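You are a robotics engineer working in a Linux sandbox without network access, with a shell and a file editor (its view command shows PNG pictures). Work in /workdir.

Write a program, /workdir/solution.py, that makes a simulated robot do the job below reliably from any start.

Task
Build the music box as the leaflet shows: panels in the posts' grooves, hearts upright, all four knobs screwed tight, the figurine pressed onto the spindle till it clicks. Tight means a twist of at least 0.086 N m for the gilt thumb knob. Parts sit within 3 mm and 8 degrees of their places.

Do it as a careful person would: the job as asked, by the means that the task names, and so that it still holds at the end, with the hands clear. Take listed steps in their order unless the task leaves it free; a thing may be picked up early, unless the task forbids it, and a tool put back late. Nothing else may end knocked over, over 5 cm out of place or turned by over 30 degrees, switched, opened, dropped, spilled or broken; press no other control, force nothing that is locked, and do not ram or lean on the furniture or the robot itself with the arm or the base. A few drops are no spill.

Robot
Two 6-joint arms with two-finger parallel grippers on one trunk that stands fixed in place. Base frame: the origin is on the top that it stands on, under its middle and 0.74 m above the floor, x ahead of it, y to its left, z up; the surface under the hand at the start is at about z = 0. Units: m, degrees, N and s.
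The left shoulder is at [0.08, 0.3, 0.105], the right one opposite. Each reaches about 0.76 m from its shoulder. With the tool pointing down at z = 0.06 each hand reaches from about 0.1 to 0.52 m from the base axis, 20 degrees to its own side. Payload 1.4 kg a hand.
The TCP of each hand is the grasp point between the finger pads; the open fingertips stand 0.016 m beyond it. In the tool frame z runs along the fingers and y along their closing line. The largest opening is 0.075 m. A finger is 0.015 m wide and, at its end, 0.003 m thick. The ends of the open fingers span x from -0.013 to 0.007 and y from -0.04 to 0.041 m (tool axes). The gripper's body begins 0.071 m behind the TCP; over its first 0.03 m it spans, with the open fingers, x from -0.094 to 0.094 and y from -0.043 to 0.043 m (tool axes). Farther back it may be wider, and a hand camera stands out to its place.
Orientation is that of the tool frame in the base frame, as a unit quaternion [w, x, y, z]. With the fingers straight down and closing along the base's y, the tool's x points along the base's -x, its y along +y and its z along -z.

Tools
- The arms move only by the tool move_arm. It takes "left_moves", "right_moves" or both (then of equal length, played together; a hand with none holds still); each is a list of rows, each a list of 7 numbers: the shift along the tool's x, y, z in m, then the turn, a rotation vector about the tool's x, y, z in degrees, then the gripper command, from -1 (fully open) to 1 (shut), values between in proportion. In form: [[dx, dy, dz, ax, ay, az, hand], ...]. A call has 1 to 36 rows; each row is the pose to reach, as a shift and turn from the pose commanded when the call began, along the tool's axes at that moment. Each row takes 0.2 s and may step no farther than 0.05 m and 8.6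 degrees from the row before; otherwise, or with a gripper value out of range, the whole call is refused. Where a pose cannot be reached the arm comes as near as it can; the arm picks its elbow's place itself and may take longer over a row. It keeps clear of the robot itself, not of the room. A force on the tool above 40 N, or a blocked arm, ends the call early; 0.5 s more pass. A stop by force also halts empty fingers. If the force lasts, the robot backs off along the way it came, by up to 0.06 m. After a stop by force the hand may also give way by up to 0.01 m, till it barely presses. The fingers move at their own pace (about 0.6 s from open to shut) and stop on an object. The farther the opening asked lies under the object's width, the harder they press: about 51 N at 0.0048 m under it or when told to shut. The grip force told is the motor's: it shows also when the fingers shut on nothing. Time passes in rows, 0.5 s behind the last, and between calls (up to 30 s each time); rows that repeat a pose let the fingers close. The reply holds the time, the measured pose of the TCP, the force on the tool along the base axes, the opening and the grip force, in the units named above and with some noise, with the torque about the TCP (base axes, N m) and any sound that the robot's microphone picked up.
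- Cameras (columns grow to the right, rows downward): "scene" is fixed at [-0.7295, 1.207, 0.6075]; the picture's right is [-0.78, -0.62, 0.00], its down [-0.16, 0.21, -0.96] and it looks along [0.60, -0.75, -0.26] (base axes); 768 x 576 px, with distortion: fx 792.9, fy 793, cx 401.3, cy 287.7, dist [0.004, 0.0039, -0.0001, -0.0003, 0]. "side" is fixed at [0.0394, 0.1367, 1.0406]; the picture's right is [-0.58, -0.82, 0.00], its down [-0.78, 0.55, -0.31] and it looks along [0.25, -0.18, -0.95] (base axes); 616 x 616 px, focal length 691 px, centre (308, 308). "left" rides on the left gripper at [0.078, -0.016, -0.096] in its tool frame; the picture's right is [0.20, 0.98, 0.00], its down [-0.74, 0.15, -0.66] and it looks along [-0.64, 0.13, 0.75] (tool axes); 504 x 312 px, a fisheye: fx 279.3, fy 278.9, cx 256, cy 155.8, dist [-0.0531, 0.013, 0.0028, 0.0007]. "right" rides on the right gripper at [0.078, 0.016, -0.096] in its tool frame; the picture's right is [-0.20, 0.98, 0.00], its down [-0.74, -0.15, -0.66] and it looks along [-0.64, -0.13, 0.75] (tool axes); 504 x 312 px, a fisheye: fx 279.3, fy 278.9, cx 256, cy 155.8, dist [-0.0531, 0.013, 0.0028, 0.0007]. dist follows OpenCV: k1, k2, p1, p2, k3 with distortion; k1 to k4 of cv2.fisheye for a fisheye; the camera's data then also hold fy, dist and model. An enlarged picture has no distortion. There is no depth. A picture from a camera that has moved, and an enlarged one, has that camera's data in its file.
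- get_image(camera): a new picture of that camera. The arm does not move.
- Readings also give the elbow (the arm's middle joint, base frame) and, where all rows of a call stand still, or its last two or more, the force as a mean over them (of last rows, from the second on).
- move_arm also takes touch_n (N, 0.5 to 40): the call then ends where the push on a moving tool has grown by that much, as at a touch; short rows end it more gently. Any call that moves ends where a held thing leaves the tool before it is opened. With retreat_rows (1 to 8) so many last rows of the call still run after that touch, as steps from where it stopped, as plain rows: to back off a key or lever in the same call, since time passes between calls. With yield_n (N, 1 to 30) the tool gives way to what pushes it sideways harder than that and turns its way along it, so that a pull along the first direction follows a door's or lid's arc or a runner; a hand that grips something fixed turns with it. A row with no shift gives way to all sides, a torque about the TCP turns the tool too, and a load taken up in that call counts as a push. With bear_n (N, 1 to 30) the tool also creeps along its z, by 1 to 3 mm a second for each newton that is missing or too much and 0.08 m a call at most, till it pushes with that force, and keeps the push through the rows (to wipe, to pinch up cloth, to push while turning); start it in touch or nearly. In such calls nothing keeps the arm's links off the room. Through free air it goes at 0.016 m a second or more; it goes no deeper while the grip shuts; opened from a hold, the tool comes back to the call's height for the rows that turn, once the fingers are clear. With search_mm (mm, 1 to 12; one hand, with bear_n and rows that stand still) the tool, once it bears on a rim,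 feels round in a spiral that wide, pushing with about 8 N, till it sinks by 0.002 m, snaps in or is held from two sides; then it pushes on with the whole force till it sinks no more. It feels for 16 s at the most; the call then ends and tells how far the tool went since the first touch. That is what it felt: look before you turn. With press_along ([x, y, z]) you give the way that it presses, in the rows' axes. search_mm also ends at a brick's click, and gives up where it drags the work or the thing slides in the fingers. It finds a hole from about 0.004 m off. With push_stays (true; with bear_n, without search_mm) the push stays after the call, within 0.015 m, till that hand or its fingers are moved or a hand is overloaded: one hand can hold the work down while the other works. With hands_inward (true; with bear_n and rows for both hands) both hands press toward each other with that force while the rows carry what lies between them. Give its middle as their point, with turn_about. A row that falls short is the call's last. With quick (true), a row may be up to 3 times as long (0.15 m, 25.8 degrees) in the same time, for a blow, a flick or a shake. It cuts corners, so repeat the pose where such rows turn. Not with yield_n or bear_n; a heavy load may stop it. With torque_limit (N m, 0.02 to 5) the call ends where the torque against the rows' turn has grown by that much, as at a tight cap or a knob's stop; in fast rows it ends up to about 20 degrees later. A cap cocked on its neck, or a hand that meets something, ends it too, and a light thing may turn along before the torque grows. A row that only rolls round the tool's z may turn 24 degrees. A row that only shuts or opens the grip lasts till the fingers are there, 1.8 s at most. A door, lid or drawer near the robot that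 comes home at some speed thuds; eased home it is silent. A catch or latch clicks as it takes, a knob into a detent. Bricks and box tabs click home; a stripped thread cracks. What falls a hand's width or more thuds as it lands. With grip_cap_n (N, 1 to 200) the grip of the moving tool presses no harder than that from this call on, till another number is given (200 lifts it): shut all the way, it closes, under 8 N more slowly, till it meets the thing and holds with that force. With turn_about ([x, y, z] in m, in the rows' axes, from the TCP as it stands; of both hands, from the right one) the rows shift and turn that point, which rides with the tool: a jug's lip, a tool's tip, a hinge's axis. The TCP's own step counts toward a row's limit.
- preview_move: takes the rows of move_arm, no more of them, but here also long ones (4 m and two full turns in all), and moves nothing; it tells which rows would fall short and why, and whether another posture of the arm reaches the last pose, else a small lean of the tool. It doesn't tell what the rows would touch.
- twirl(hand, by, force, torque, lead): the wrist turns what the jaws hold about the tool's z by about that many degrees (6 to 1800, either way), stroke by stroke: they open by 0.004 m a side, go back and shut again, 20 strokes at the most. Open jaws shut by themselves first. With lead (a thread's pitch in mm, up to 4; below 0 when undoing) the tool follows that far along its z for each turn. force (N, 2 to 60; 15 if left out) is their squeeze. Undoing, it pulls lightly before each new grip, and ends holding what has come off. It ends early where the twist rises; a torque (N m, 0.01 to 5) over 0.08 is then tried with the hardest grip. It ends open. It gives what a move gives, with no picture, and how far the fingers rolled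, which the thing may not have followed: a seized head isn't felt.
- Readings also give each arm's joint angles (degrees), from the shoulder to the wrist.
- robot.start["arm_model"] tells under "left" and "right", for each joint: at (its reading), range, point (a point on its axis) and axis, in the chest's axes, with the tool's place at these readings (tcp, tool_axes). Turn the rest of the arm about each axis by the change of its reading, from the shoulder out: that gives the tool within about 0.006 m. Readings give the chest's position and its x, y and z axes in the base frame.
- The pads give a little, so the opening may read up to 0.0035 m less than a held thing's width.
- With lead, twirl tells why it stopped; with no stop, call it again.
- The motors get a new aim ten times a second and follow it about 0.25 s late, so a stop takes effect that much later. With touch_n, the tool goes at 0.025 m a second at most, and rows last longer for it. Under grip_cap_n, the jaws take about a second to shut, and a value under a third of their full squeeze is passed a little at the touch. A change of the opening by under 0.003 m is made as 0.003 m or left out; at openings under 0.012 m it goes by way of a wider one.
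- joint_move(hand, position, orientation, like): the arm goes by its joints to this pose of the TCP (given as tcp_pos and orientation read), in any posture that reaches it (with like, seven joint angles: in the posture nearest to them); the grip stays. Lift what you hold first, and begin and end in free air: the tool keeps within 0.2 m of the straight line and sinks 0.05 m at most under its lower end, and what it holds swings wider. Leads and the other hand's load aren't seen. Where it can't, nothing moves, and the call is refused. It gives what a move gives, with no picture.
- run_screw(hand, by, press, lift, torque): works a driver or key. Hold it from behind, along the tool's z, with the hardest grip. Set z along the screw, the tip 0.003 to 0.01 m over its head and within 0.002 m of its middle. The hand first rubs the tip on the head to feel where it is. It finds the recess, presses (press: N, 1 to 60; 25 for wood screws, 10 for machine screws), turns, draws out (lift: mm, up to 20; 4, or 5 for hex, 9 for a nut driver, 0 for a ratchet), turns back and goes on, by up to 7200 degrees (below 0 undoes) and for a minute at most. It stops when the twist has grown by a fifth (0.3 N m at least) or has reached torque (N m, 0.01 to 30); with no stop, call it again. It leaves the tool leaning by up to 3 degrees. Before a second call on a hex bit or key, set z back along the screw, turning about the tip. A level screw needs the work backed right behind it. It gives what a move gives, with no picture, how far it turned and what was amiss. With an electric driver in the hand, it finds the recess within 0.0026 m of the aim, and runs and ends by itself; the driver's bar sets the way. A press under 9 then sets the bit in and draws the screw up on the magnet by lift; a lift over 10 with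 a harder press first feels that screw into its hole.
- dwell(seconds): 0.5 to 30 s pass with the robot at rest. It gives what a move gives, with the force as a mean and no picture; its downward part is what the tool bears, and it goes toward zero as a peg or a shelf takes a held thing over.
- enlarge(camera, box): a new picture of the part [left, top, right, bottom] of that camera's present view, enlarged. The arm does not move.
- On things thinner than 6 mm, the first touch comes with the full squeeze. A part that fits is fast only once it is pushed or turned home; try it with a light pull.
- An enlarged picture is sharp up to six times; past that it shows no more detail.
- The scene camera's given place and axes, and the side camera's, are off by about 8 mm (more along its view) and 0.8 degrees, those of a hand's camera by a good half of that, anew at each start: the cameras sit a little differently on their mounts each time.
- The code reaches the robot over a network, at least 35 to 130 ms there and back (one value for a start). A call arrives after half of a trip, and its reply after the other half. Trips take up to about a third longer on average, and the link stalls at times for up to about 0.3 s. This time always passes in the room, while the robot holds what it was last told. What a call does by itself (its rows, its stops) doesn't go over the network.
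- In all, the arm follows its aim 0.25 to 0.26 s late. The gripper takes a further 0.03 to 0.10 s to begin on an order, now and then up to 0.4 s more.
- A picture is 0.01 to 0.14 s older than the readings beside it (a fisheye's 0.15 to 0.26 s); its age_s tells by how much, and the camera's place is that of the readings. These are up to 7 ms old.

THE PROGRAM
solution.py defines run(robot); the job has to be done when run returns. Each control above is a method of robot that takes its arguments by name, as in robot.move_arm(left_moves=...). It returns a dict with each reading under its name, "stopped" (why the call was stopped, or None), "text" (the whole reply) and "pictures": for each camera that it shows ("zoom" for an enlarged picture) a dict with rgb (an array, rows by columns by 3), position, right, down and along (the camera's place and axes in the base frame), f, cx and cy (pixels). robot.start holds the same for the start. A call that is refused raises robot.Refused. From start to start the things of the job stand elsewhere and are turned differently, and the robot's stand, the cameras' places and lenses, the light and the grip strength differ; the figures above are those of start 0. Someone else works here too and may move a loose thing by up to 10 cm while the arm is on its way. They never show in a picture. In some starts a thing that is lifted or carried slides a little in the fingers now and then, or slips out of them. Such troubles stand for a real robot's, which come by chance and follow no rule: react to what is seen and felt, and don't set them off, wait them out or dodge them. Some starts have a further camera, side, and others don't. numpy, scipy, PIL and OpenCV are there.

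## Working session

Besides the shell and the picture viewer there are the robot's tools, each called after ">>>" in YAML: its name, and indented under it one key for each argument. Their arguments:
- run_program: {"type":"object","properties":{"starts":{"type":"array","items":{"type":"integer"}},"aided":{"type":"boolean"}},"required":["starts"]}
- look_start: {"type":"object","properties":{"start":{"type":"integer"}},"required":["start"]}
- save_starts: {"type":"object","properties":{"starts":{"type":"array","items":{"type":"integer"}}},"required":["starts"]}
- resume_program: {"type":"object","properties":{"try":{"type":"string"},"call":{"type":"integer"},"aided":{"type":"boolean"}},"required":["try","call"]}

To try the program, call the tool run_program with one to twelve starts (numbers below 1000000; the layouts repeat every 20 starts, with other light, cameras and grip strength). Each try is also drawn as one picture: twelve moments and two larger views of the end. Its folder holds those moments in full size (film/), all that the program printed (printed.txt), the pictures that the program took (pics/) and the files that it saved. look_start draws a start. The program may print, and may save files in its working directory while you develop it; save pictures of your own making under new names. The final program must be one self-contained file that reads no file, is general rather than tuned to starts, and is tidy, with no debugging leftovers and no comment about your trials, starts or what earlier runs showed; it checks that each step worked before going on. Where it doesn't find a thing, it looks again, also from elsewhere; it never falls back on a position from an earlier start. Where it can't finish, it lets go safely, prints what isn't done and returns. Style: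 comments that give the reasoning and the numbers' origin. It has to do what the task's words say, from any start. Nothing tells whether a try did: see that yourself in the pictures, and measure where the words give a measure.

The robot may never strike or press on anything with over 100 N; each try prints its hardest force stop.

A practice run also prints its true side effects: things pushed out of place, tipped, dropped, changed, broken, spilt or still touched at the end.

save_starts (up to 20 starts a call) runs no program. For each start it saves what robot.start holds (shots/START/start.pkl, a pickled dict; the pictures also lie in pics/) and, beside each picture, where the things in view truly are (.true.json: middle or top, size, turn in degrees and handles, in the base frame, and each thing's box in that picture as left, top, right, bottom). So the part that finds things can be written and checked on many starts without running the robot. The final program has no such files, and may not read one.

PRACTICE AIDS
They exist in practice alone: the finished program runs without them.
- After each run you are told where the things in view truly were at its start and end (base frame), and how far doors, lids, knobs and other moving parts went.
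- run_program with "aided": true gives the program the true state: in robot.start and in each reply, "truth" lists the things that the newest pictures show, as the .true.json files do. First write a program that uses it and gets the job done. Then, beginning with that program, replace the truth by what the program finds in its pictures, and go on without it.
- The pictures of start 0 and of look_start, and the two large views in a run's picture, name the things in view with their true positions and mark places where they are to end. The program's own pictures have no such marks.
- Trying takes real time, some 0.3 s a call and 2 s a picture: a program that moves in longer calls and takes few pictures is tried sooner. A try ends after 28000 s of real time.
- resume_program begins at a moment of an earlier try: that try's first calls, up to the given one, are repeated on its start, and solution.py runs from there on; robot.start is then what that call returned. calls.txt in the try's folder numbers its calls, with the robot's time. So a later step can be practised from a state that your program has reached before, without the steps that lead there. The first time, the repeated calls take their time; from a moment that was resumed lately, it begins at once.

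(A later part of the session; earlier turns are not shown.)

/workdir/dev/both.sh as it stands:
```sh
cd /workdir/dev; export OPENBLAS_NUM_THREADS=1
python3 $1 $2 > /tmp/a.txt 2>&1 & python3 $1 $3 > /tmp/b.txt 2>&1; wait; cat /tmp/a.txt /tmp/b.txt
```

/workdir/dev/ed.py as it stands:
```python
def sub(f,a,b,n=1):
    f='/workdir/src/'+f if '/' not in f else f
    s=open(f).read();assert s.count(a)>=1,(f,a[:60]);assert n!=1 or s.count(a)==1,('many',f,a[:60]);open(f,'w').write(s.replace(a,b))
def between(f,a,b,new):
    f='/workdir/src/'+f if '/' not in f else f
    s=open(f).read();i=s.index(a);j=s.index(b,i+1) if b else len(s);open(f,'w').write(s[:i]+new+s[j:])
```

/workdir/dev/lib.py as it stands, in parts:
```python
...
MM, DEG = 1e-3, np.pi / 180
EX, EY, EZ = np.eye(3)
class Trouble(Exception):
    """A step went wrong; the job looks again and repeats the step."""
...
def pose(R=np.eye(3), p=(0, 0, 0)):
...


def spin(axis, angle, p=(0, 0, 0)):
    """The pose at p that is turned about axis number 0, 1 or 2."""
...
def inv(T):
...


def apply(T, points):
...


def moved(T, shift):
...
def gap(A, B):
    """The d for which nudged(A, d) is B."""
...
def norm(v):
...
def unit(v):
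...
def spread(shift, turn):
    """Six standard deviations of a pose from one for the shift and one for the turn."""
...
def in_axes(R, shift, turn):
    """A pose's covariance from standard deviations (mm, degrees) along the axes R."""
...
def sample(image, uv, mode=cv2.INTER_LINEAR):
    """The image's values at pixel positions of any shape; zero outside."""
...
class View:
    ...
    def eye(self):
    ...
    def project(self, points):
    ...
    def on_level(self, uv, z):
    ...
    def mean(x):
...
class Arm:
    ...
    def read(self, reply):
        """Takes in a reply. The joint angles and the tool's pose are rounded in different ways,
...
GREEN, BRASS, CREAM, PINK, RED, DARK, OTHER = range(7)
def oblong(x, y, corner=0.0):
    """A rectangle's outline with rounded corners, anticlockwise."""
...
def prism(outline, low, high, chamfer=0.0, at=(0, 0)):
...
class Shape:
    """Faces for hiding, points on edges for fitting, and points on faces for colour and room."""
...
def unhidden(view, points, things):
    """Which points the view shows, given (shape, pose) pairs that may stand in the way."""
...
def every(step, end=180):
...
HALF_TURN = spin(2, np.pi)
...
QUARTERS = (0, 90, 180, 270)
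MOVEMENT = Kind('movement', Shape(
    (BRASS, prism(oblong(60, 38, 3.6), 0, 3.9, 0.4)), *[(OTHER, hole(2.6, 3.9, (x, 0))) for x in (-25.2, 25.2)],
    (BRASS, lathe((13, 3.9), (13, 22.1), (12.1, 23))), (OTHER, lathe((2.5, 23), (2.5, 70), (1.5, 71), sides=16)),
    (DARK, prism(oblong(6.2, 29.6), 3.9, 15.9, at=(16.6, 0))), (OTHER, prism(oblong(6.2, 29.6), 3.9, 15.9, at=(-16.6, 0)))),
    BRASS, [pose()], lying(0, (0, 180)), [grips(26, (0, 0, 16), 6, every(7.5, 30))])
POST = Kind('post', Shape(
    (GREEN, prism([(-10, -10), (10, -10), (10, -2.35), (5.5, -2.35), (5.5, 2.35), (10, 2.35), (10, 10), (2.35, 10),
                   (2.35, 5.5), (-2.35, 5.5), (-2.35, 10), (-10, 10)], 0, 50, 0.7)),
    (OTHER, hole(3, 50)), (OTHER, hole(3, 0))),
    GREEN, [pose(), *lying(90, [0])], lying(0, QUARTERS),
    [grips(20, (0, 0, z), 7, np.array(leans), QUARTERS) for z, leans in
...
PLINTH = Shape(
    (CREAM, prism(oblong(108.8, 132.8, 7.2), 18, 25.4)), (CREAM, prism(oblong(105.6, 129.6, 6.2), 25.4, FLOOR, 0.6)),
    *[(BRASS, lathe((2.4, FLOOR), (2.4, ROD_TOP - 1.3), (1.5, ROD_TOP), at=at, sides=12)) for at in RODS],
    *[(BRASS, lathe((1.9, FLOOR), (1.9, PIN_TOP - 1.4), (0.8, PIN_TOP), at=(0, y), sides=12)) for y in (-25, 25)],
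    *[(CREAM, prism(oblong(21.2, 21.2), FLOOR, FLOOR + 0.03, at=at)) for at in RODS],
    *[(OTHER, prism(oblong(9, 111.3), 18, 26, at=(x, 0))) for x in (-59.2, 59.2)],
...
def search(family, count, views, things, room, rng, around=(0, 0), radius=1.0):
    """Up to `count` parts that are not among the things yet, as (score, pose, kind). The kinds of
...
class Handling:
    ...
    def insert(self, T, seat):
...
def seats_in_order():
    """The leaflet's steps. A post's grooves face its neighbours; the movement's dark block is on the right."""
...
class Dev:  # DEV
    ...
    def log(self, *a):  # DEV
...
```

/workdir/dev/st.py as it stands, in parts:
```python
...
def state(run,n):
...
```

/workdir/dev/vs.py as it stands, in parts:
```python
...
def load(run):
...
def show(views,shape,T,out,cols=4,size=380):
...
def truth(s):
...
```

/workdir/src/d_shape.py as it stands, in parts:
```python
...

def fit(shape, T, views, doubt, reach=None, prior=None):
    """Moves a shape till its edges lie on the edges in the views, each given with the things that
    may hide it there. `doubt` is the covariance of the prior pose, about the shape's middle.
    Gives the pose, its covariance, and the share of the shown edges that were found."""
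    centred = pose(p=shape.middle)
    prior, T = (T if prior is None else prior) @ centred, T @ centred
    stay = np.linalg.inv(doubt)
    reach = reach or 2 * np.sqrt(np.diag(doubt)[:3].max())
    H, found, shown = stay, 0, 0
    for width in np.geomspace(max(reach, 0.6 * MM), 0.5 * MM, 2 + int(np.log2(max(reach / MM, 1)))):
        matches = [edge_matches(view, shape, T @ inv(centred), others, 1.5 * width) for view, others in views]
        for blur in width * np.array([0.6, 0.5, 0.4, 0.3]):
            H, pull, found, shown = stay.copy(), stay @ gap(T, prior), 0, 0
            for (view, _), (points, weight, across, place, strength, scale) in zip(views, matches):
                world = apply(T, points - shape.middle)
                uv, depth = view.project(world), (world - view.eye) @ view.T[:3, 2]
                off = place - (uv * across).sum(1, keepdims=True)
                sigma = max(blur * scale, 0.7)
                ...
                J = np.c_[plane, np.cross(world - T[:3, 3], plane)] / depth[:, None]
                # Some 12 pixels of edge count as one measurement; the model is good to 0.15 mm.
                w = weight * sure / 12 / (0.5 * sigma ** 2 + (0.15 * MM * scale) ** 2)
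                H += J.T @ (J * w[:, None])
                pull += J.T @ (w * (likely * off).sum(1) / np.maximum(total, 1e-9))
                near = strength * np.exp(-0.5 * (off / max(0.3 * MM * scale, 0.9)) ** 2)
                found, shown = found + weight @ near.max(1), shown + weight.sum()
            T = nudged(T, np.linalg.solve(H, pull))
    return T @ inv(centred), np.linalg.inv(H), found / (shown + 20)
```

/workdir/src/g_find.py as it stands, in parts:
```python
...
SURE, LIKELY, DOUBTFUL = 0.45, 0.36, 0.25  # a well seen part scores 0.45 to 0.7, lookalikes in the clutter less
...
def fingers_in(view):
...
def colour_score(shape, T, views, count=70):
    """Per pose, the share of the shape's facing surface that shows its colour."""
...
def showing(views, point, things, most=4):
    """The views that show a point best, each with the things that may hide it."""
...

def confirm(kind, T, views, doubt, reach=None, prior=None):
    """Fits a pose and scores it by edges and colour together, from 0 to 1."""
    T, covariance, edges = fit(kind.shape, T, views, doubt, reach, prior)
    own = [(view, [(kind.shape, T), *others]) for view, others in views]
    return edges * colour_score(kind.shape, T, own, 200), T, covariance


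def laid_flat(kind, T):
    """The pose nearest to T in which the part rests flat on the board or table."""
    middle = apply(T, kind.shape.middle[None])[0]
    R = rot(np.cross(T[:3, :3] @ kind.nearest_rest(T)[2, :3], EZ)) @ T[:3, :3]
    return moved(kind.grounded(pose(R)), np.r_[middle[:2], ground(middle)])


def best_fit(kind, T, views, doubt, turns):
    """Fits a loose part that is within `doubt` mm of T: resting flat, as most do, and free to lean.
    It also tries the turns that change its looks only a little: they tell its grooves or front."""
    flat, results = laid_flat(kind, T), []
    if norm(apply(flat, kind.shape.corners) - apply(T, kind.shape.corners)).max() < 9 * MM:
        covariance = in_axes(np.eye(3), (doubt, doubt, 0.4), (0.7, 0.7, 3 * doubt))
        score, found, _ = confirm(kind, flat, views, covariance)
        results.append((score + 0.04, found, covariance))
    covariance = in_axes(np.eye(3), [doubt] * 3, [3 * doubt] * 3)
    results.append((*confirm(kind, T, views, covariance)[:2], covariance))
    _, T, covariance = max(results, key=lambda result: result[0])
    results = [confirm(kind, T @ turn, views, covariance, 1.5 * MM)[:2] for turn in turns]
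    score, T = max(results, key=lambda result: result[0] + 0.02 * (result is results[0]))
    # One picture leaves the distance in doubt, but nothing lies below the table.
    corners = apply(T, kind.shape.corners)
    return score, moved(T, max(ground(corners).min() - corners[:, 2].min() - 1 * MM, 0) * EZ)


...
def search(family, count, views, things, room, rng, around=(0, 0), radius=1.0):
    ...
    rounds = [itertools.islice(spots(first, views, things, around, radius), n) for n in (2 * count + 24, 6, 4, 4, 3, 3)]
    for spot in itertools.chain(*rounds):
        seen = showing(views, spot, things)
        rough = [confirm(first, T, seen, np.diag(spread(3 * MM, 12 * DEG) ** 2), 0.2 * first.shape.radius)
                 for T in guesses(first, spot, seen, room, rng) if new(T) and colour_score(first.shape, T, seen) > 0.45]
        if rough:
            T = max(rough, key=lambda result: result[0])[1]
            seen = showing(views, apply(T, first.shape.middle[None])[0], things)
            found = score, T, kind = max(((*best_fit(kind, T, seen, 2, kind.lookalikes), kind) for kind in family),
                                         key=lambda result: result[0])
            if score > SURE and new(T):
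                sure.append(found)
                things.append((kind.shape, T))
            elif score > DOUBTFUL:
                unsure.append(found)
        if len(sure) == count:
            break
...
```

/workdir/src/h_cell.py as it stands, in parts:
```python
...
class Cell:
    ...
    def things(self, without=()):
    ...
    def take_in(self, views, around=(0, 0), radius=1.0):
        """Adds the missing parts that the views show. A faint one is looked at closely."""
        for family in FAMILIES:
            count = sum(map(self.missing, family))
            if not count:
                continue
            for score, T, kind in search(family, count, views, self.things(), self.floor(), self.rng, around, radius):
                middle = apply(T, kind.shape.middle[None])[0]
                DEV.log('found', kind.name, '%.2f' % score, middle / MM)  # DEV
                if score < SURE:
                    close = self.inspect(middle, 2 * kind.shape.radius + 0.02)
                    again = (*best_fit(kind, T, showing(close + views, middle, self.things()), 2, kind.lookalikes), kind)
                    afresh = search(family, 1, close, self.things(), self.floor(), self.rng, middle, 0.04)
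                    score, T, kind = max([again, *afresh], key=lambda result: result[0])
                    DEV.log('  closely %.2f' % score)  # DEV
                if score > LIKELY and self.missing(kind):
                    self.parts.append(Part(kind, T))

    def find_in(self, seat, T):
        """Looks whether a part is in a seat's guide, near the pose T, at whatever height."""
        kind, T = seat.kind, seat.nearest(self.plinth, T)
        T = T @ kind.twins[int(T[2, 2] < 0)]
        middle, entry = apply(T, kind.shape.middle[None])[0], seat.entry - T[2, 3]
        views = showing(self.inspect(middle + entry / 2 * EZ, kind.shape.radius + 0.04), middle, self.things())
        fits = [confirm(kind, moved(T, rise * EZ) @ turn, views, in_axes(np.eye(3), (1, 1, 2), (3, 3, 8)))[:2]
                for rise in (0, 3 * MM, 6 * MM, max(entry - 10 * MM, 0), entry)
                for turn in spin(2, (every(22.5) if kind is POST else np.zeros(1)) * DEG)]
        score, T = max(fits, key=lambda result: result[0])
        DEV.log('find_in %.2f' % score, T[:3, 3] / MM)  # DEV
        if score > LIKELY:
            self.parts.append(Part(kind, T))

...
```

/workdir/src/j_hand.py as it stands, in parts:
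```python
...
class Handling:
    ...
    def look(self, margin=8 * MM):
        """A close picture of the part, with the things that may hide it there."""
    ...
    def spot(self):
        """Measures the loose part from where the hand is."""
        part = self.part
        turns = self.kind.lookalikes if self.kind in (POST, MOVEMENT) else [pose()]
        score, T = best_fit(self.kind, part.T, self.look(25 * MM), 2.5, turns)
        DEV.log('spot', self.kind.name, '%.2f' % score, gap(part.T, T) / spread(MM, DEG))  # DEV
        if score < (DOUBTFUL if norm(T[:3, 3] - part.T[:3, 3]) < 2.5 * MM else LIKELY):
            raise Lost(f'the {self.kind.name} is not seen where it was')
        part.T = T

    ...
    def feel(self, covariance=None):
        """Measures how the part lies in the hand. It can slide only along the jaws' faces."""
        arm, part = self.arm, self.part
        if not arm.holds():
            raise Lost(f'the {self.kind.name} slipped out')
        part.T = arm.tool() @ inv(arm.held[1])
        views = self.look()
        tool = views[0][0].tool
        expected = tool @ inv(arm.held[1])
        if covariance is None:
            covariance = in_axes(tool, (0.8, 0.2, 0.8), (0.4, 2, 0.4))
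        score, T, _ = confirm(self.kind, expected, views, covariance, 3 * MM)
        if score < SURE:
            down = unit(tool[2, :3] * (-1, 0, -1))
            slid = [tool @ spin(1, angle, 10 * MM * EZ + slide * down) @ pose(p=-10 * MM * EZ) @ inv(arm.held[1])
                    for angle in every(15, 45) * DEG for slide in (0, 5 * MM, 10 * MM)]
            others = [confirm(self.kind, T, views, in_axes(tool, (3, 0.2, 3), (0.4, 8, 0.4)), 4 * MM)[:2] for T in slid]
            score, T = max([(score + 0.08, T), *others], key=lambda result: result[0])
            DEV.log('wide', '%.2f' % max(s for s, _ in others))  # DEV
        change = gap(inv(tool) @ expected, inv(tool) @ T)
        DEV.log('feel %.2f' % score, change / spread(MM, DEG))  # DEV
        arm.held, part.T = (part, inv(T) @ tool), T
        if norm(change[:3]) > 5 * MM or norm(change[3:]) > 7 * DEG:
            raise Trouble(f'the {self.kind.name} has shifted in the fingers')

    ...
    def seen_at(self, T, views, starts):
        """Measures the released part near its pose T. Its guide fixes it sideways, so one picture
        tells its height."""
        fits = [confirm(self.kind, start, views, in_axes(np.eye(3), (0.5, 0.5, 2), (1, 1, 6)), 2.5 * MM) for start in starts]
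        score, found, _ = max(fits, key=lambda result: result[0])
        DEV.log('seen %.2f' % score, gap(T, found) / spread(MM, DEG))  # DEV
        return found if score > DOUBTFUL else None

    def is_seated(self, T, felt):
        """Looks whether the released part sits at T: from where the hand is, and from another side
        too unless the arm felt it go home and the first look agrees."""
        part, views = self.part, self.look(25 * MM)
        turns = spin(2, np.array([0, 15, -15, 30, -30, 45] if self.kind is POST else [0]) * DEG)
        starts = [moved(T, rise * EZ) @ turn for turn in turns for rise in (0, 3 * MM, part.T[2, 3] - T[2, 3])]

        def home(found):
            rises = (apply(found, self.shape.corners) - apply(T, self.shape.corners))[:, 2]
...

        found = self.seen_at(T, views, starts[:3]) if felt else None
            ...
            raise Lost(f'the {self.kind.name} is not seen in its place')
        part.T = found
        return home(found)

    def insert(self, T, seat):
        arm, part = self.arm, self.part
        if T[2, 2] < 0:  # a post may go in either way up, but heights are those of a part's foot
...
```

View /workdir/v/a.png

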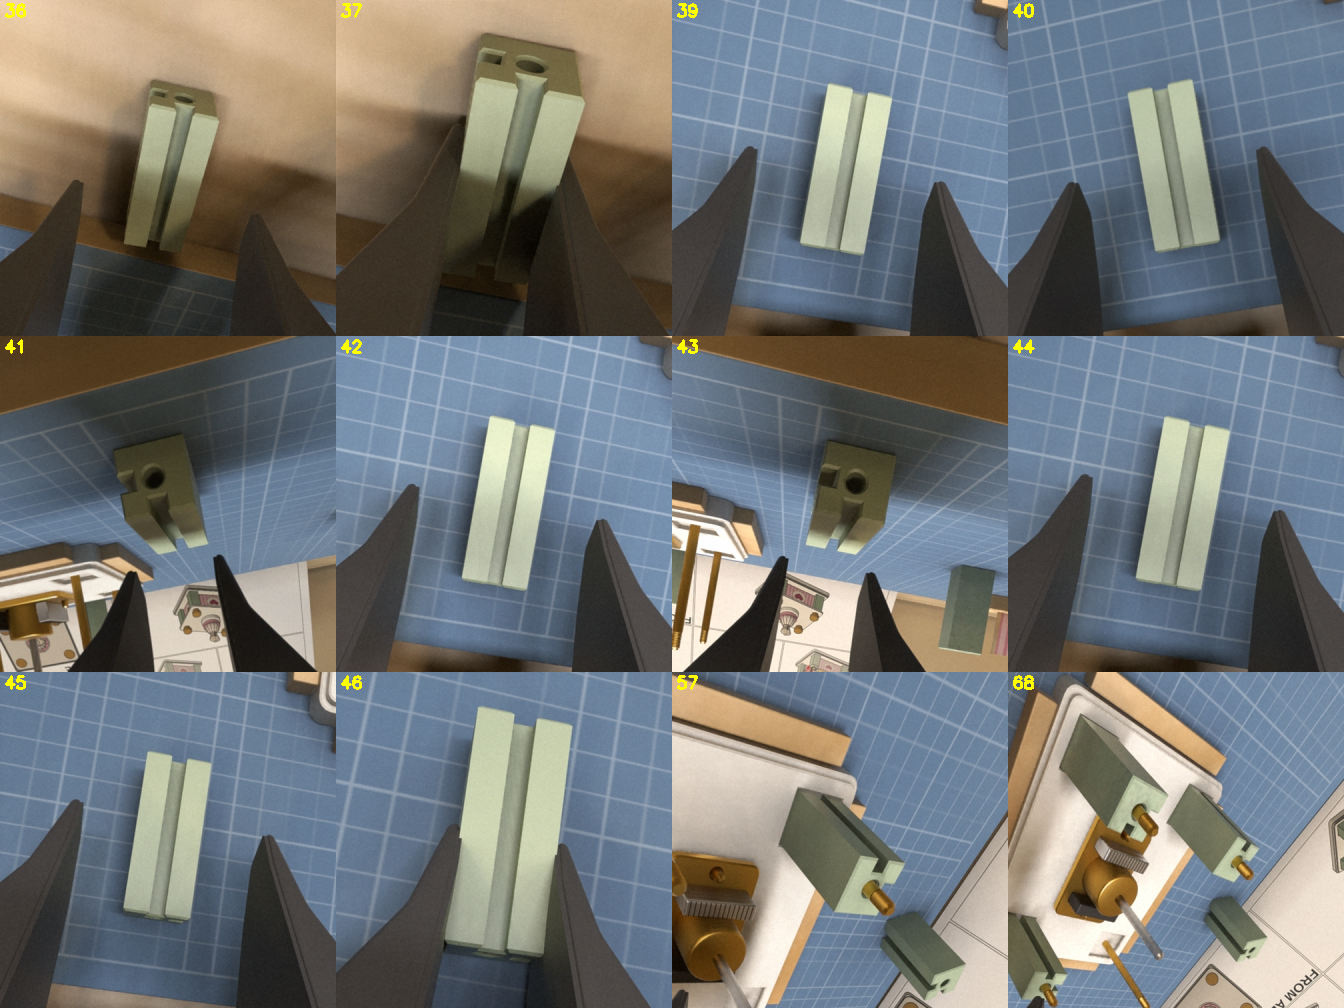

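```bash
cd /workdir; python3 - <<'E'
import sys;sys.path.insert(0,'dev')
from ed import *
sub('d_shape.py','''    Gives the pose, its covariance, and the share of the shown edges that were found."""''','''    Gives the pose, the share of the shown edges that were found, and their length in pixels."""''')
sub('d_shape.py','return T @ inv(centred), np.linalg.inv(H), found / (shown + 20)','return T @ inv(centred), found / (shown + 20), shown')
sub('d_shape.py','    H, found, shown = stay, 0, 0\n','')
between('g_find.py','def confirm(','def laid_flat','''def confirm(kind, T, views, doubt, reach=None):
    """Fits a pose and scores it by edges and colour together, from 0 to 1. Gives the score, the
    pose, and the length of edge that it should show."""
    T, edges, shown = fit(kind.shape, T, views, doubt, reach)
    own = [(view, [(kind.shape, T), *others]) for view, others in views]
    return edges * colour_score(kind.shape, T, own, 200), T, shown


''')
sub('d_shape.py','def fit(shape, T, views, doubt, reach=None, prior=None):','def fit(shape, T, views, doubt, reach=None):')
sub('d_shape.py','prior, T = (T if prior is None else prior) @ centred, T @ centred','prior = T = T @ centred')
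E
python3 build.py; cd dev; cat st.py; sed -n 71,90p vs.py; cat > g1.py <<'E'
# groove evidence on recorded runs: loose upright posts (truth yaw) and seated ones
from st import *
import re,os
out=[]
for run in sys.argv[1:]:
    L=load(run);n=int(run.split('start')[1]);log=open('/workdir/runs/'+run+'/log.txt').read().splitlines()
    tr=[moved(spin(2,yaw*DEG),p-25*MM*EZ) for k,p,yaw,tilt in truth(n) if k is POST and tilt<5]
    seats=[s.poses[0] for s in seats_in_order()[1]]
    cov=in_axes(np.eye(3),(1.5,1.5,.4),(.7,.7,4))
    def test(tag,T,views):
        T=confirm(POST,T,views,cov)[1]
        r=[confirm(POST,T@t,views,cov,1.5*MM) for t in POST.lookalikes]
        if max(x[0] for x in r)>.3: out.append((run,tag,[x[0] for x in r],[x[2] for x in r]))
    V=[L[k] for k in range(16)]
    for T in tr: test('survey',T,showing(V,T[:3,3]+25*MM*EZ,[(PLINTH,pose())]))
    kind=None
    for l in log:
        m=re.match(r'\[(\d+)\] (== plan (\w+)|spot post|seen)',l)
        if not m: continue
        if m[3]: kind=m[3];continue
        if kind!='post': continue
        v=L[int(m[1])];c=v.on_level(v.size/2,.05)
        cand=tr if m[2]!='seen' else seats
        T=min(cand,key=lambda T:norm(v.project(T[:3,3]+25*MM*EZ)-v.size/2))
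        if norm(v.project(T[:3,3]+25*MM*EZ)-v.size/2)<60: test(m[2][:4]+m[1],T,[(v,[fingers_in(v),(PLINTH,pose())])])
pickle.dump(out,open('/tmp/g1_%s.pkl'%sys.argv[1],'wb'))
E
sh both.sh g1.py "030_start36 030_start45 030_start46 030_start50 026_start0" "026_start1 027_start24 027_start25 027_start26 027_start30"; cat > g2.py <<'E'
import pickle,glob,numpy as np
np.set_printoptions(precision=2,suppress=True,linewidth=200)
o=sum([pickle.load(open(f,'rb')) for f in glob.glob('/tmp/g1_*.pkl')],[])
s=np.array([x[2] for x in o]);n=np.array([x[3] for x in o]);print(len(o))
for name,m in [('share',s)]+[('pow%.1f'%p,s*n**p) for p in (.3,.4,.5,.6,.7,.8)]:
    r=m[:,0]/m[:,1:].max(1);print(name,np.sort(r)[:14],np.median(r))
m=s*n**.6;r=m[:,0]/m[:,1:].max(1)
for k in np.argsort(r)[:10]: print(o[k][:2],s[k],n[k].round(),'%.2f'%r[k])
E
python3 g2.py
```

```text
# load a saved state offline
from vs import *
class R0:
    Refused=KeyError
    def __init__(s,st): s.start=st
def state(run,n):
    st=pickle.load(open('/workdir/runs/%s/state%d.pkl'%(run,n),'rb'))['start']
    steps=seats_in_order();c=DEV.load(R0(st),steps,run,n)
    return c,steps
    return [(KINDS[x['name']],np.array(x['centre'])-c,x['yaw'],x['tilt']) for x in best.values() if x['name'] in KINDS]
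95
share [0.58 0.67 0.94 0.97 0.97 0.98 0.99 1.   1.   1.01 1.01 1.01 1.03 1.03] 1.1097084569869538
pow0.3 [0.6  0.68 0.89 0.92 0.97 0.97 0.98 1.01 1.02 1.02 1.03 1.03 1.05 1.05] 1.1323066380810354
pow0.4 [0.6  0.69 0.88 0.91 0.95 0.96 0.96 0.98 1.01 1.01 1.02 1.04 1.04 1.04] 1.1344021320008741
pow0.5 [0.6  0.69 0.87 0.89 0.93 0.94 0.95 0.95 0.99 0.99 1.   1.01 1.03 1.05] 1.135398242563446
pow0.6 [0.61 0.7  0.85 0.88 0.91 0.92 0.92 0.93 0.97 0.98 0.98 0.99 1.   1.03] 1.1289339386819703
pow0.7 [0.61 0.7  0.84 0.86 0.89 0.9  0.91 0.92 0.95 0.95 0.96 0.97 0.98 1.01] 1.122672431895132
pow0.8 [0.62 0.7  0.82 0.85 0.87 0.87 0.89 0.91 0.92 0.92 0.95 0.95 0.96 0.99] 1.1159415295494706
('030_start36', 'seen57') [0.4  0.59 0.69 0.48] [ 967.  690.  903. 1173.] 0.61
('030_start36', 'seen68') [0.35 0.5  0.52 0.39] [704. 509. 668. 852.] 0.70
('026_start1', 'spot30') [0.52 0.56 0.52 0.48] [1446. 1704. 1327. 1077.] 0.85
('026_start1', 'spot31') [0.57 0.59 0.53 0.5 ] [1442. 1698. 1326. 1081.] 0.88
('030_start36', 'seen35') [0.47 0.45 0.34 0.33] [ 769.  961. 1207. 1038.] 0.91
('026_start1', 'seen50') [0.55 0.37 0.38 0.5 ] [ 809. 1178. 1450. 1083.] 0.92
('030_start45', 'seen63') [0.55 0.52 0.46 0.53] [1110.  784.  798. 1326.] 0.92
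('030_start36', 'spot58') [0.54 0.4  0.41 0.53] [1036. 1283. 1452. 1186.] 0.93
('027_start30', 'seen25') [0.56 0.38 0.37 0.49] [ 788. 1101. 1314. 1017.] 0.97
('027_start26', 'spot21') [0.63 0.59 0.51 0.6 ] [1289. 1507. 1166.  960.] 0.98
```

```bash
cd /workdir/dev; cat > g3.py <<'E'
from st import *
import re,os
BLOCK=Shape((GREEN,prism(oblong(20,20),0,50)))
ACROSS=np.linspace(-7.5,7.5,21)
def contrasts(T,views):
    out=[]
    mid=abs(ACROSS)<2.7;outer=abs(ACROSS)>3.7
    for view,others in views:
        for side,turn in enumerate(spin(2,np.array(QUARTERS)*DEG)):
            for face,(normal,xz) in enumerate([(EX,np.c_[np.full(16,10),np.linspace(4,46,16)]),(EZ,np.c_[np.linspace(6.5,8.8,4),np.full(4,50)]),(-EZ,np.c_[np.linspace(6.5,8.8,4),np.zeros(4)])]):
                P=apply(T@turn,np.stack(np.broadcast_arrays(xz[:,:1],ACROSS,xz[:,1:]),-1)*MM)
                facing=unit(view.eye-P.mean((0,1)))@(T@turn)[:3,:3]@normal
                if facing<0.1: continue
                ok=unhidden(view,P,others).all(1)
                if not ok.any(): continue
                uv=view.project(P[ok]);prof=sample(view.light,uv)
                prof=prof.mean(0)
                res=prof-np.polyval(np.polyfit(ACROSS[outer],prof[outer],1),ACROSS)
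                run=unit(uv[-1,10]-uv[0,10]+1e-9);d=uv[0,-1]-uv[0,0];wide=abs(d[0]*run[1]-d[1]*run[0])/15 if ok.sum()>1 else norm(d)/15
                out.append((side,face,np.sqrt((res[mid]**2).mean()),np.sqrt((res[outer]**2).mean()),ok.mean(),facing,wide))
    return out
out=[]
for run in sys.argv[1:]:
    L=load(run);n=int(run.split('start')[1]);log=open('/workdir/runs/'+run+'/log.txt').read().splitlines()
    tr=[moved(spin(2,yaw*DEG),p-25*MM*EZ) for k,p,yaw,tilt in truth(n) if k is POST and tilt<5]
    seats=[s.poses[0] for s in seats_in_order()[1]]
    cov=in_axes(np.eye(3),(1.5,1.5,.4),(.7,.7,4))
    def test(tag,T,views):
        sc,T,_=confirm(POST,T,views,cov)
        if sc>.3:
            out.append((run,tag,contrasts(T,views),T,[v.n for v,o in views]))
    V=[L[k] for k in range(16)]
    for T in tr: test('survey',T,showing(V,T[:3,3]+25*MM*EZ,[(PLINTH,pose())]))
    kind=None
    for l in log:
        m=re.match(r'\[(\d+)\] (== plan (\w+)|spot post|seen)',l)
        if not m: continue
        if m[3]: kind=m[3];continue
        if kind!='post': continue
        v=L[int(m[1])]
        cand=tr if m[2]!='seen' else seats
        T=min(cand,key=lambda T:norm(v.project(T[:3,3]+25*MM*EZ)-v.size/2))
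        if norm(v.project(T[:3,3]+25*MM*EZ)-v.size/2)<60: test(m[2][:4]+m[1],T,[(v,[fingers_in(v),(PLINTH,pose())])])
pickle.dump(out,open('/tmp/g3_%s.pkl'%sys.argv[1],'wb'))
E
sh both.sh g3.py "030_start36 030_start45 030_start46 030_start50 026_start0" "026_start1 027_start24 027_start25 027_start26 027_start30"; cat > g4.py <<'E'
import pickle,glob,numpy as np
np.set_printoptions(precision=2,suppress=True,linewidth=200)
o=sum([pickle.load(open(f,'rb')) for f in glob.glob('/tmp/g3_*.pkl')],[])
o=[x for x in o if not (x[0]=='030_start36' and x[1] in('seen57','seen68','seen53'))]
for sv in (True,False):
  a=np.array([c for x in o for c in x[2] if (x[1]=='survey')==sv])
  for face in (0,1):
    for g in (True,False):
        m=(a[:,1]==face)&((a[:,0]<2)==g)
        print('survey' if sv else 'close','face',face,'groove' if g else 'plain ',m.sum(),np.percentile(a[m,2]-a[m,3],[0,2,5,10,25,50,75,90,95,98,100]))
E
python3 g4.py
```

```text
survey face 0 groove 97 [0.03 0.18 0.21 0.31 0.45 0.58 0.79 0.91 1.05 1.1  1.2 ]
survey face 0 plain  82 [-0.01 -0.01 -0.   -0.   -0.    0.    0.01  0.01  0.02  0.03  0.07]
survey face 1 groove 181 [0.   0.13 0.27 0.33 0.52 0.8  1.01 1.2  1.42 1.54 1.85]
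survey face 1 plain  182 [-0.01 -0.01 -0.   -0.   -0.    0.    0.    0.01  0.01  0.02  0.24]
close face 0 groove 35 [0.45 0.46 0.47 0.48 0.52 0.6  0.69 0.78 0.79 0.8  0.8 ]
close face 0 plain  26 [-0.01 -0.   -0.   -0.   -0.    0.    0.    0.01  0.01  0.01  0.01]
close face 1 groove 110 [0.09 0.11 0.13 0.18 0.28 0.45 0.58 0.77 0.81 0.9  0.98]
close face 1 plain  106 [-0.02 -0.01 -0.01 -0.    0.    0.01  0.03  0.08  0.14  0.14  0.16]
```

```bash
cd /workdir; python3 - <<'E'
import sys;sys.path.insert(0,'dev')
from ed import *
between('g_find.py','def confirm(','def laid_flat','''def groove_turns(T, views):
    """By how many quarter turns a post's grooves lie otherwise than at the pose T. A groove's edges
    are faint, but along the middle of its face, and as a notch in the ends, the brightness differs
    by a fifth or more from that on both sides; on a plain face it does so by 3 % at most."""
    across = np.linspace(-7.5, 7.5, 21)
    middle, sides = abs(across) < 2.7, abs(across) > 3.7
    faces = [(EX, 10, np.linspace(4, 46, 16), 1), (EZ, np.linspace(6.5, 8.8, 4), 50, 0.6), (-EZ, np.linspace(6.5, 8.8, 4), 0, 0.6)]
    grooved = np.zeros(4)
    for (view, others), (k, turned), (normal, x, z, weight) in itertools.product(views, enumerate(T @ POST.lookalikes), faces):
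        strips = apply(turned, np.stack(np.broadcast_arrays(np.c_[x], across, np.c_[z]), -1) * MM)
        shown = unhidden(view, strips, others).all(1)
        if shown.any() and unit(view.eye - strips.mean((0, 1))) @ turned[:3, :3] @ normal > 0.1:
            profile = sample(view.light, view.project(strips[shown])).mean(0)
            profile = profile - np.polyval(np.polyfit(across[sides], profile[sides], 1), across)
            contrast = np.sqrt(np.mean(profile[middle] ** 2)) - np.sqrt(np.mean(profile[sides] ** 2))
            grooved[k] += weight * shown.mean() * np.clip(contrast / 0.1 - 1, -1, 1)
    return int(np.argmax(grooved + np.roll(grooved, -1) + (0.5, 0, 0, 0)))


def confirm(kind, T, views, doubt, reach=None):
    """Fits a pose and scores it by edges and colour together, from 0 to 1."""
    T, edges = fit(kind.shape, T, views, doubt, reach)
    if kind is POST and edges > DOUBTFUL and (turns := groove_turns(T, views)):
        T, edges = fit(kind.shape, T @ POST.lookalikes[turns], views, doubt, 1.5 * MM)
    own = [(view, [(kind.shape, T), *others]) for view, others in views]
    return edges * colour_score(kind.shape, T, own, 200), T


''')
sub('d_shape.py','''    Gives the pose, the share of the shown edges that were found, and their length in pixels."""''','''    Gives the pose and the share of the shown edges that were found."""''')
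sub('d_shape.py','found / (shown + 20), shown','found / (shown + 20)')
between('g_find.py','def best_fit(','    # One picture leaves','''def best_fit(kind, T, views, doubt, turned=True):
    """Fits a loose part that is within `doubt` mm of T: resting flat, as most do, and free to lean.
    It may also try the turns that change the part's looks only a little: they tell its front."""
    flat, results = laid_flat(kind, T), []
    if norm(apply(flat, kind.shape.corners) - apply(T, kind.shape.corners)).max() < 9 * MM:
        covariance = in_axes(np.eye(3), (doubt, doubt, 0.4), (0.7, 0.7, 3 * doubt))
        score, found = confirm(kind, flat, views, covariance)
        results.append((score + 0.04, found, covariance))
    covariance = in_axes(np.eye(3), [doubt] * 3, [3 * doubt] * 3)
    results.append((*confirm(kind, T, views, covariance), covariance))
    _, T, covariance = max(results, key=lambda result: result[0])
    turns = kind.lookalikes if turned and kind is not POST else kind.lookalikes[:1]
    results = [confirm(kind, T @ turn, views, covariance, 1.5 * MM) for turn in turns]
    score, T = max(results, key=lambda result: result[0] + 0.02 * (result is results[0]))
''')
sub('g_find.py','best_fit(kind, T, seen, 2, kind.lookalikes)','best_fit(kind, T, seen, 2)')
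sub('h_cell.py','self.things()), 2, kind.lookalikes), kind)','self.things()), 2), kind)')
sub('h_cell.py','(3, 3, 8)))[:2]','(3, 3, 8)))')
sub('h_cell.py','(every(22.5) if kind is POST else np.zeros(1)) * DEG','np.array([0, 22, -22, 45] if kind is POST else [0]) * DEG')
sub('j_hand.py','''        turns = self.kind.lookalikes if self.kind in (POST, MOVEMENT) else [pose()]
        score, T = best_fit(self.kind, part.T, self.look(25 * MM), 2.5, turns)
''','''        score, T = best_fit(self.kind, part.T, self.look(25 * MM), 2.5, turned=self.kind is MOVEMENT)
''')
sub('j_hand.py','score, T, _ = confirm','score, T = confirm')
sub('j_hand.py','4 * MM)[:2] for T in slid]','4 * MM) for T in slid]')
sub('j_hand.py','score, found, _ = max(fits','score, found = max(fits')
sub('j_hand.py','''        part.T = found
        return home(found)
''','''        part.T = found
        if self.kind is POST and abs(gap(T, found)[5]) > 60 * DEG:
            raise Trouble('the post has its grooves on the wrong sides')
        return home(found)
''')
E
grep -n "confirm(" src/*.py | cut -c1-140; python3 build.py; cd dev; python3 - <<'E'
from st import *
L=load('030_start36');c,steps=state('030_start36',sorted(int(f.split('state')[-1][:-4]) for f in glob.glob('/workdir/runs/030_start36/state*.pkl'))[3])
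part=[p for p in c.parts if p.kind is POST and abs(p.T[2,2])<.5][0]
for k in range(39,46):
    v=L[k];print(k,[groove_turns(confirm(POST,part.T,[(v,[fingers_in(v)])],in_axes(np.eye(3),[2]*3,[5]*3))[1]@t,[(v,[fingers_in(v)])]) for t in POST.lookalikes],'%.2f'%best_fit(POST,part.T,[(v,[fingers_in(v)])],2.5)[0],gap(part.T,best_fit(POST,part.T,[(v,[fingers_in(v)])],2.5)[1])/spread(MM,DEG))
for k in (57,68):
    v=L[k];T=steps[1][0].poses[0];s,F=confirm(POST,T,[(v,[fingers_in(v),(PLINTH,pose())])],in_axes(np.eye(3),[1]*3,[3]*3));print(k,'%.2f'%s,gap(T,F)/spread(MM,DEG))
E
cd ..; for r in 45 46 36; do echo "--- $r"; grep -B7 -A9 -m3 '!!' runs/030_start$r/log.txt | grep -v -E 'settled|plinth|state' | cut -c1-170 | head -48; done
```

```text
src/g_find.py:111:def confirm(kind, T, views, doubt, reach=None):
src/g_find.py:133:        score, found = confirm(kind, flat, views, covariance)
src/g_find.py:136:    results.append((*confirm(kind, T, views, covariance), covariance))
src/g_find.py:139:    results = [confirm(kind, T @ turn, views, covariance, 1.5 * MM) for turn in turns]
src/g_find.py:219:        rough = [confirm(first, T, seen, np.diag(spread(3 * MM, 12 * DEG) ** 2), 0.2 * first.shape.radius)
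src/h_cell.py:162:        fits = [confirm(kind, moved(T, rise * EZ) @ turn, views, in_axes(np.eye(3), (1, 1, 2), (3, 3, 8)))
src/j_hand.py:116:        score, T = confirm(self.kind, expected, views, covariance, 3 * MM)
src/j_hand.py:121:            others = [confirm(self.kind, T, views, in_axes(tool, (3, 0.2, 3), (0.4, 8, 0.4)), 4 * MM) for T in slid]
src/j_hand.py:263:        fits = [confirm(self.kind, start, views, in_axes(np.eye(3), (0.5, 0.5, 2), (1, 1, 6)), 2.5 * MM) for start in star
39 [0, 2, 1, 0] 0.77 [ 0.6 -0.8  0.2 -1.6  0.4  0.1]
40 [0, 2, 1, 0] 0.81 [ 0.6 -0.5  0.2  1.1  0.1  0.2]
41 [0, 3, 2, 1] 0.50 [ 0.8 -0.6  0.2  0.2  0.1  0.2]
42 [0, 2, 1, 0] 0.78 [ 0.6 -0.6  0.5 -0.7  0.5  0.1]
43 [0, 3, 2, 1] 0.52 [ 0.7 -0.6  0.2  0.6  0.2  0.4]
44 [0, 2, 1, 0] 0.77 [ 0.6 -0.6  0.4 -0.1  0.5  0.1]
45 [0, 2, 1, 0] 0.72 [ 0.7 -0.5  0.2  0.   0.   0.1]
57 0.69 [   0.2   -0.4    0.1    0.4   -0.  -179.8]
68 0.59 [  -0.1   -0.5    0.2    0.9   -0.1 -179.4]
--- 45
[19] == plan movement right 0.5 seat lean 15 > 15 t=92
[20] spot movement 0.57 [ 0.   0.  -0.1  0.1 -0.  -0. ]
[20] closed 24.6 of 26.0 51.0
[21] feel 0.61 [-0.1 -0.3 -0.6  0.2 -0.5  0.3]
[21] !! trouble Trouble('the right arm stopped: stopped in row 8 (right hand): the held thing left the tool; the commanded pose is now the measured one')
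[23] found movement 0.49 [115.9  47.2  53.6]
[23] == plan movement right 4.3 regrip lean 15 > 15 t=127
[24] spot movement 0.56 [  0.   -0.   -0.4  -0.8  -0.4 179.9]
[24] == plan movement right 0.4 seat lean 15 > 15 t=133
[25] spot movement 0.56 [-0.  0.  0. -0.  0. -0.]
--
[96] grooves [-30.5  -0.   30.6   0.4]
[96] engage: sank -1.8 off [-0.5  0.1  0.1  0.5  0.6] [-4.   4.3  1.2]
[96] engage: sank -1.4 off [-0.7 -0.   0.   0.5  0.6] [-4.3  4.8  2.8]
[96] engage: sank -0.5 off [-0.5 -0.5  0.1  0.4  0.7] [ 3.6 -3.4  1.7]
[96] engage: sank 1.9 off [-1.   0.9 -0.2  0.2  0.7] [-0.7  1.3 -2.1]
[96] !! trouble Trouble('the short panel does not go in')
[96] == plan short panel left 1.1 seat lean 17 > 17 t=818
[97] wide 0.45
[97] feel 0.52 [-0.   0.   0.1  0.  -0.  -0. ]
[98] grooves [-30.5   0.   30.    0.1]
[98] engage: sank -1.4 off [-0.3  0.1 -0.1 -0.3 -0.5] [-2.8  2.1  1.9]
[98] engage: sank 4.9 off [-0.5  0.6 -0.6 -0.8 -0.5] [-0.5  1.3  1.2]
[98] sink: 0 left 27.8 [ 4.  -6.7  2.4]
--
[130] tighten 6.446068133849597 stopped in row 3 (right hand): the torque grew by the amount asked; the commanded pose is now the measured one [0.01, 0.01, -0.23]
[130] last [0.05, 0.0, 0.27] 30.4
[131] seen 0.55 [ 0.2  0.7  0.1  0.9 -1.3  2.4]
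[131] == plan knob right 1.3 seat lean 15 > 15 t=1522
[132] spot knob 0.03 [-1.5  2.3  0.6 -0.  -0.4  0.5]
[132] !! trouble Lost('the knob is not seen where it was')
[134] found knob 0.50 [ -15.4 -114.9   27.6]
[134] == plan knob right 1.3 seat lean 15 > 15 t=1536
[135] spot knob 0.55 [-0.4 -0.3  1.1  0.8 -1.1 -0.6]
[135] closed 18.7 of 19.8 51.1
[136] feel 0.62 [ 0.2 -0.1  0.1  0.1 -0.7 -0.3]
[136] == plan knob right 1.4 seat lean 16 > 14 t=1548
--- 46
[116] feel 0.47 [ 1.   0.6  0.3 -0.7  0.7 -0.6]
[116] == plan figurine right 5.3 regrip lean 41 > 43 t=1513
[117] wide 0.45
[117] feel 0.53 [ 0.1  0.   0.  -0.  -0.  -0. ]
[117] == plan figurine left 0.3 seat lean 15 > 15 t=1530
[118] spot figurine 0.30 [ 1.3 -3.8 -0.1  0.1  0.   5.9]
[118] !! trouble Lost('the figurine is not seen where it was')
[120] found figurine 0.47 [-103.7 -151.1   49.5]
[120] == plan figurine left 0.3 seat lean 15 > 15 t=1554
[121] spot figurine 0.31 [-0.  -0.   0.1 -0.4  0.1  3.3]
[121] closed 38.5 of 40.0 56.8
[122] wide 0.32
[122] feel 0.39 [0.4 0.2 0.2 0.2 0.6 1.6]
--- 36
left_orientation: [0.189, 0.685, 0.688, -0.145]
left_ft_force: [0.1, 0.1, 2.5]
left_mean force: [0.16, -0.56, 1.64]
left_ft_torque: [-0.09, -0.06, -0.13]
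left_gripper_width: 0.0029
left_gripper_force: 51.3
left_joint angles: [43.0, 30.9, 0.0, 57.9, 69
[89] !! trouble Trouble('the left arm stopped: it fell short')
[89] == plan long panel left 0.5 seat lean 25 > 23 t=853
[90] wide 0.41
[90] feel 0.48 [-3.   0.5  0.6 -0.7 -3.   0.4]
[91] grooves [-42.1   0.3  42.6  -0.5]
[91] engage: sank -2.0 off [-0.  -0.2  0.2  0.7  0.3] [-5.5  5.   2. ]
[91] engage: sank -2.3 off [-3.3  3.4  0.6  0.9  0.3] [0.3 1.8 2.7]
[91] engage: sank -3.0 off [-2.6  3.1  0.8  1.   0.4] [ 3.6 -2.3  3.9]
--
[101] grooves [-42.2   0.4  42.6  -0.2]
[101] engage: sank -0.3 off [0.4 0.1 0.  0.6 0.5] [-5.3  4.4  0.9]
[101] engage: sank -0.6 off [-0.6  1.5  0.2  0.6  0.5] [-7.6  6.2 -1.2]
[101] engage: sank -2.2 off [-0.5  1.5  0.3  0.7  0.6] [ 5.  -3.3  2.6]
[101] engage: sank -0.5 off [0.4 1.  0.2 0.5 0.8] [0.7 1.4 3.6]
[101] !! trouble Trouble('the long panel does not go in')
[101] == plan long panel left 0.4 seat lean 20 > 20 t=1011
[102] wide 0.38
[102] feel 0.46 [ 0.2  0.  -0.  -0.   0.4 -0. ]
[103] grooves [-42.2   0.3  42.8  -0.5]
[103] engage: sank 0.7 off [-0.3 -0.3  0.2 -0.1  0.1] [-3.9  3.3  1.2]
[103] engage: sank 0.2 off [-1.6  0.3  0.3  0.   0.2] [-4.7  4.9 -3.2]
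[103] engage: sank 0.7 off [-1.5  0.3  0.1  0.2  0.2] [ 1.5 -0.3  4.4]
--
[113] grooves [-42.3   0.2  42.5  -0.1]
[113] engage: sank 0.1 off [ 0.5  0.  -0.   0.1  0.4] [-6.7  4.8 -0.5]
[113] engage: sank -1.7 off [-0.5  0.6  0.1  0.3  0.4] [-1.7  0.3 -1.3]
[113] engage: sank 0.3 off [0.2 0.4 0.1 0.2 0.4] [-3.3  3.1  2.4]
[113] engage: sank -0.6 off [-0.5  1.3  0.2  0.2  0.6] [-2.2  3.2  1.3]
[113] !! trouble Trouble('the long panel does not go in')
[113] == plan long panel left 0.4 seat lean 20 > 20 t=1130
[114] wide 0.38
[114] feel 0.46 [ 0.1  0.  -0.1 -0.   0.3  0. ]
[115] grooves [-42.3   0.4  42.5  -0.4]
[115] engage: sank -0.8 off [0.3 0.3 0.1 0.3 0. ] [-1.6  1.5  4.4]
[115] engage: sank -2.3 off [-0.1  0.5  0.1  0.3  0.2] [-1.8  1.  -2.6]
[115] engage: sank -0.4 off [-0.   0.5 -0.2  0.4  0.2] [-0.9  1.9  3. ]
```

```bash
cd /workdir/dev; cat > att.py <<'E'
import re,sys,glob,collections
for run in sys.argv[1:]:
  for d in sorted(glob.glob('/workdir/runs/%s*'%run)):
    out=[];kind=None
    for l in open(d+'/log.txt'):
        m=re.search(r'== plan (\w+)( panel)? (\w+) \S+ (\w+) lean (\d+) > (\d+)',l)
        if m: kind=m[1][0]+m[3][0].upper()+m[6];cur=None
        if '] plinth' in l and kind:
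            if cur is None: cur=[kind,''];out.append(cur)
            cur[1]+='|'
        if 'engage' in l and cur: cur[1]+='.'
        if 'sink:' in l and cur and not l.split('sink: ')[1].startswith('0'): cur[1]+='s'
        if '] closed' in l and cur: cur[1]+='G'
        if '!!' in l and cur: cur[1]+='!'
    print(d[-11:],' '.join(k+v.replace('|....','#').replace('ssss','S') for k,v in out)[:330])
E
python3 att.py 026 027 030; cat > m1.py <<'E'
from st import *
import re
out=[]
top=np.stack(np.meshgrid(np.linspace(14.8,18.6,4),np.linspace(-13,13,14),[15.9]),-1).reshape(-1,3)
side=np.stack(np.meshgrid([19.7],np.linspace(-13,13,14),np.linspace(6,14.5,4)),-1).reshape(-1,3)
for run in sys.argv[1:]:
    L=load(run);n=int(run.split('start')[1]);log=open('/workdir/runs/'+run+'/log.txt').read().splitlines()
    tr=[moved(spin(2,yaw*DEG),p-35.5*MM*EZ) for k,p,yaw,tilt in truth(n) if k is MOVEMENT][0]
    cov=in_axes(np.eye(3),(1.5,1.5,.4),(.7,.7,4))
    def test(tag,T,views):
        sc,T=confirm(MOVEMENT,T,views,cov);s2=confirm(MOVEMENT,T@HALF_TURN,views,cov)[0]
        r=[]
        for v,o in views:
            vals=[]
            for TT in (T,T@HALF_TURN):
                P=apply(TT,top*MM);ok=unhidden(v,P,[(MOVEMENT.shape,T),*o])
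                x=sample(v.light,v.project(P[ok])) if ok.sum()>8 else np.array([np.nan])
                vals.append(np.percentile(x,[50,85]))
            r.append(np.round(vals[1]-vals[0],2))
        print(run[-8:],tag,'%.2f %.2f'%(sc,s2),*[ '%.1f/%.1f'%tuple(x) for x in r])
    test('survey',tr,showing([L[k] for k in range(16)],tr[:3,3]+25*MM*EZ,[(PLINTH,pose())]))
    kind=None
    for l in log:
        m=re.match(r'\[(\d+)\] (== plan (\w+)|spot move|seen)',l)
        if not m: continue
        if m[3]: kind=m[3];continue
        if kind!='movement': continue
        v=L[int(m[1])];test(m[2][:4]+m[1],tr if m[2]!='seen' else seats_in_order()[0][0].poses[0],[(v,[fingers_in(v),(PLINTH,pose())])])
E
sh both.sh m1.py "030_start36 030_start45 030_start46 030_start50 026_start0" "026_start1 027_start24 027_start25 027_start26 027_start30"
```

```text
/026_start0 mR8|.. pR20|. pR20|.S pR10|..SGs pL39#SG lL23#|... lL30|.. sL22#|...S sR39# dR8|.S kR14|. kR14|. kR15|. kR14|. fR14|.
/026_start1 mR14|.s pL20|.Ss pL30|..SGS pL30|..SGss pL20|..S lL23|.ss lL23#|..S sL16|.S sL22|.S dR22|.ss kR14|.. kL14|. kL14|..!!!!!!!!!
027_start24 mL15|..s pR41|. pL20|.sss pR20#S pR20|.s lL22|...ss lL29|..S sL22|.S sR39|. dR8|. kR14|.. kR14|.. kR14|.. kR14|. fR7|.
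027_start25 mR15|. pR20|..S pR20|.S pR10|.|.|.|.|.|.! pR7|.|.|.|.|.|.! pR4|.|.|.|.|.|.! pR4|.|.|.|.|.|.! pR5|.|.|.|.|.|.! pR4|.|.|.|.|.|.! pR9|.|.|.|.|.|.! pR14|.|.|.|.|.|.! pR18|.|.|.|.|.|.!
027_start26 mL8|.. pL21|.s pL10|..SGss pR20|.|.|...
027_start30 mL15|.. pL20|.S pR10|.|.|.|.|.|.! pR2|.|.|.|.|.|.! pR2|.|.|.|.|.|.! pR3|.|.|.|.|.|.! pR2|.|.|.|.|.|.! pR3|.|.|.|.|.|.! pR5|.|.|.|.|.|.! pR7|.|.|.|.|.|.! pR7|.|.|.|.|.|.!
030_start36 mL7#|..s pR10|..SG pL42#|..SGS pL8##|..S pR20|.s lL16##|.S lL23######! lL20######! lL20######! lL20######! lL19######! lL21######! lL21######!
030_start45 mR15|.. pR10|.SGss pR20|.SGs pR20|.s pR20|. lL23|...s lL30|...S sL23|.|.|.|.##! sL17|..S sR37|..s dR15|.S kR14|. kR14|.. kR14|. kR14|. fR15|.
030_start46 mL8|. pL20#|..SGss pL20|..SGs pL10|.s pR21|.sss lL16|.S lL23#|...sss sL15|.ss sL22|...S dR15|.ss kR15|. kR14|. kL24|. kL15|.. fL16#
030_start50 mL14|..s pL21|...S pR10|..SG pL20|. pR10|.SGs lL22|.. lL22#|.s sL23|.sss sR39|.. dR15|. kR14|. kR14|. kR14|. kR14|. fR15|.
_start36 survey 0.41 0.39 0.5/0.5 0.5/0.5 0.2/0.4 nan/nan
_start36 spot20 0.51 0.49 0.9/1.0
_start36 seen26 0.56 0.53 0.4/0.6
_start45 survey 0.51 0.48 0.4/0.4 0.4/0.4
_start45 spot20 0.56 0.50 0.6/0.6
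_start45 spot24 0.56 0.50 0.6/0.6
_start45 spot25 0.56 0.49 0.6/0.6
_start45 seen29 0.50 0.48 0.3/0.3
_start46 survey 0.47 0.45 0.6/0.6 0.5/0.6 0.6/0.6 0.4/0.4
_start46 spot16 0.51 0.42 1.0/1.1
_start46 seen20 0.53 0.49 0.6/0.7
_start50 survey 0.54 0.50 0.8/0.8 0.4/0.3 0.4/0.5 0.3/0.3
_start50 spot16 0.58 0.51 0.6/0.6
_start50 seen20 0.48 0.47 0.2/0.2
6_start0 survey 0.44 0.44 0.3/0.3 0.7/0.6 nan/nan nan/nan
6_start0 spot20 0.52 0.49 0.5/0.5
6_start0 spot23 0.00 0.00 nan/nan
6_start0 seen27 0.58 0.56 -0.2/-0.1
6_start1 survey 0.54 0.50 0.1/0.1 0.5/0.4 0.6/0.5 0.4/0.5
6_start1 spot20 0.51 0.47 0.3/0.2
6_start1 seen24 0.53 0.53 0.5/0.5
_start24 survey 0.48 0.48 0.9/0.9 0.8/0.8 0.1/0.2 0.5/0.5
_start24 spot16 0.55 0.52 -0.0/-0.1
_start24 spot17 0.56 0.53 -0.0/0.1
_start24 seen21 0.49 0.48 0.1/0.1
_start25 survey 0.51 0.48 0.2/0.2 0.4/0.4 0.7/0.7
_start25 spot16 0.60 0.54 0.6/0.5
_start25 seen20 0.55 0.51 0.1/0.1
_start26 survey 0.53 0.52 0.4/0.4 0.8/1.0 0.5/0.5 0.5/0.5
_start26 spot16 0.51 0.42 0.7/0.7
_start26 seen20 0.59 0.54 0.4/0.4
_start30 survey 0.55 0.54 0.4/0.4 0.2/0.2 nan/nan 0.4/0.4
_start30 spot16 0.60 0.52 0.4/0.4
_start30 seen20 0.54 0.53 -0.1/-0.0
```

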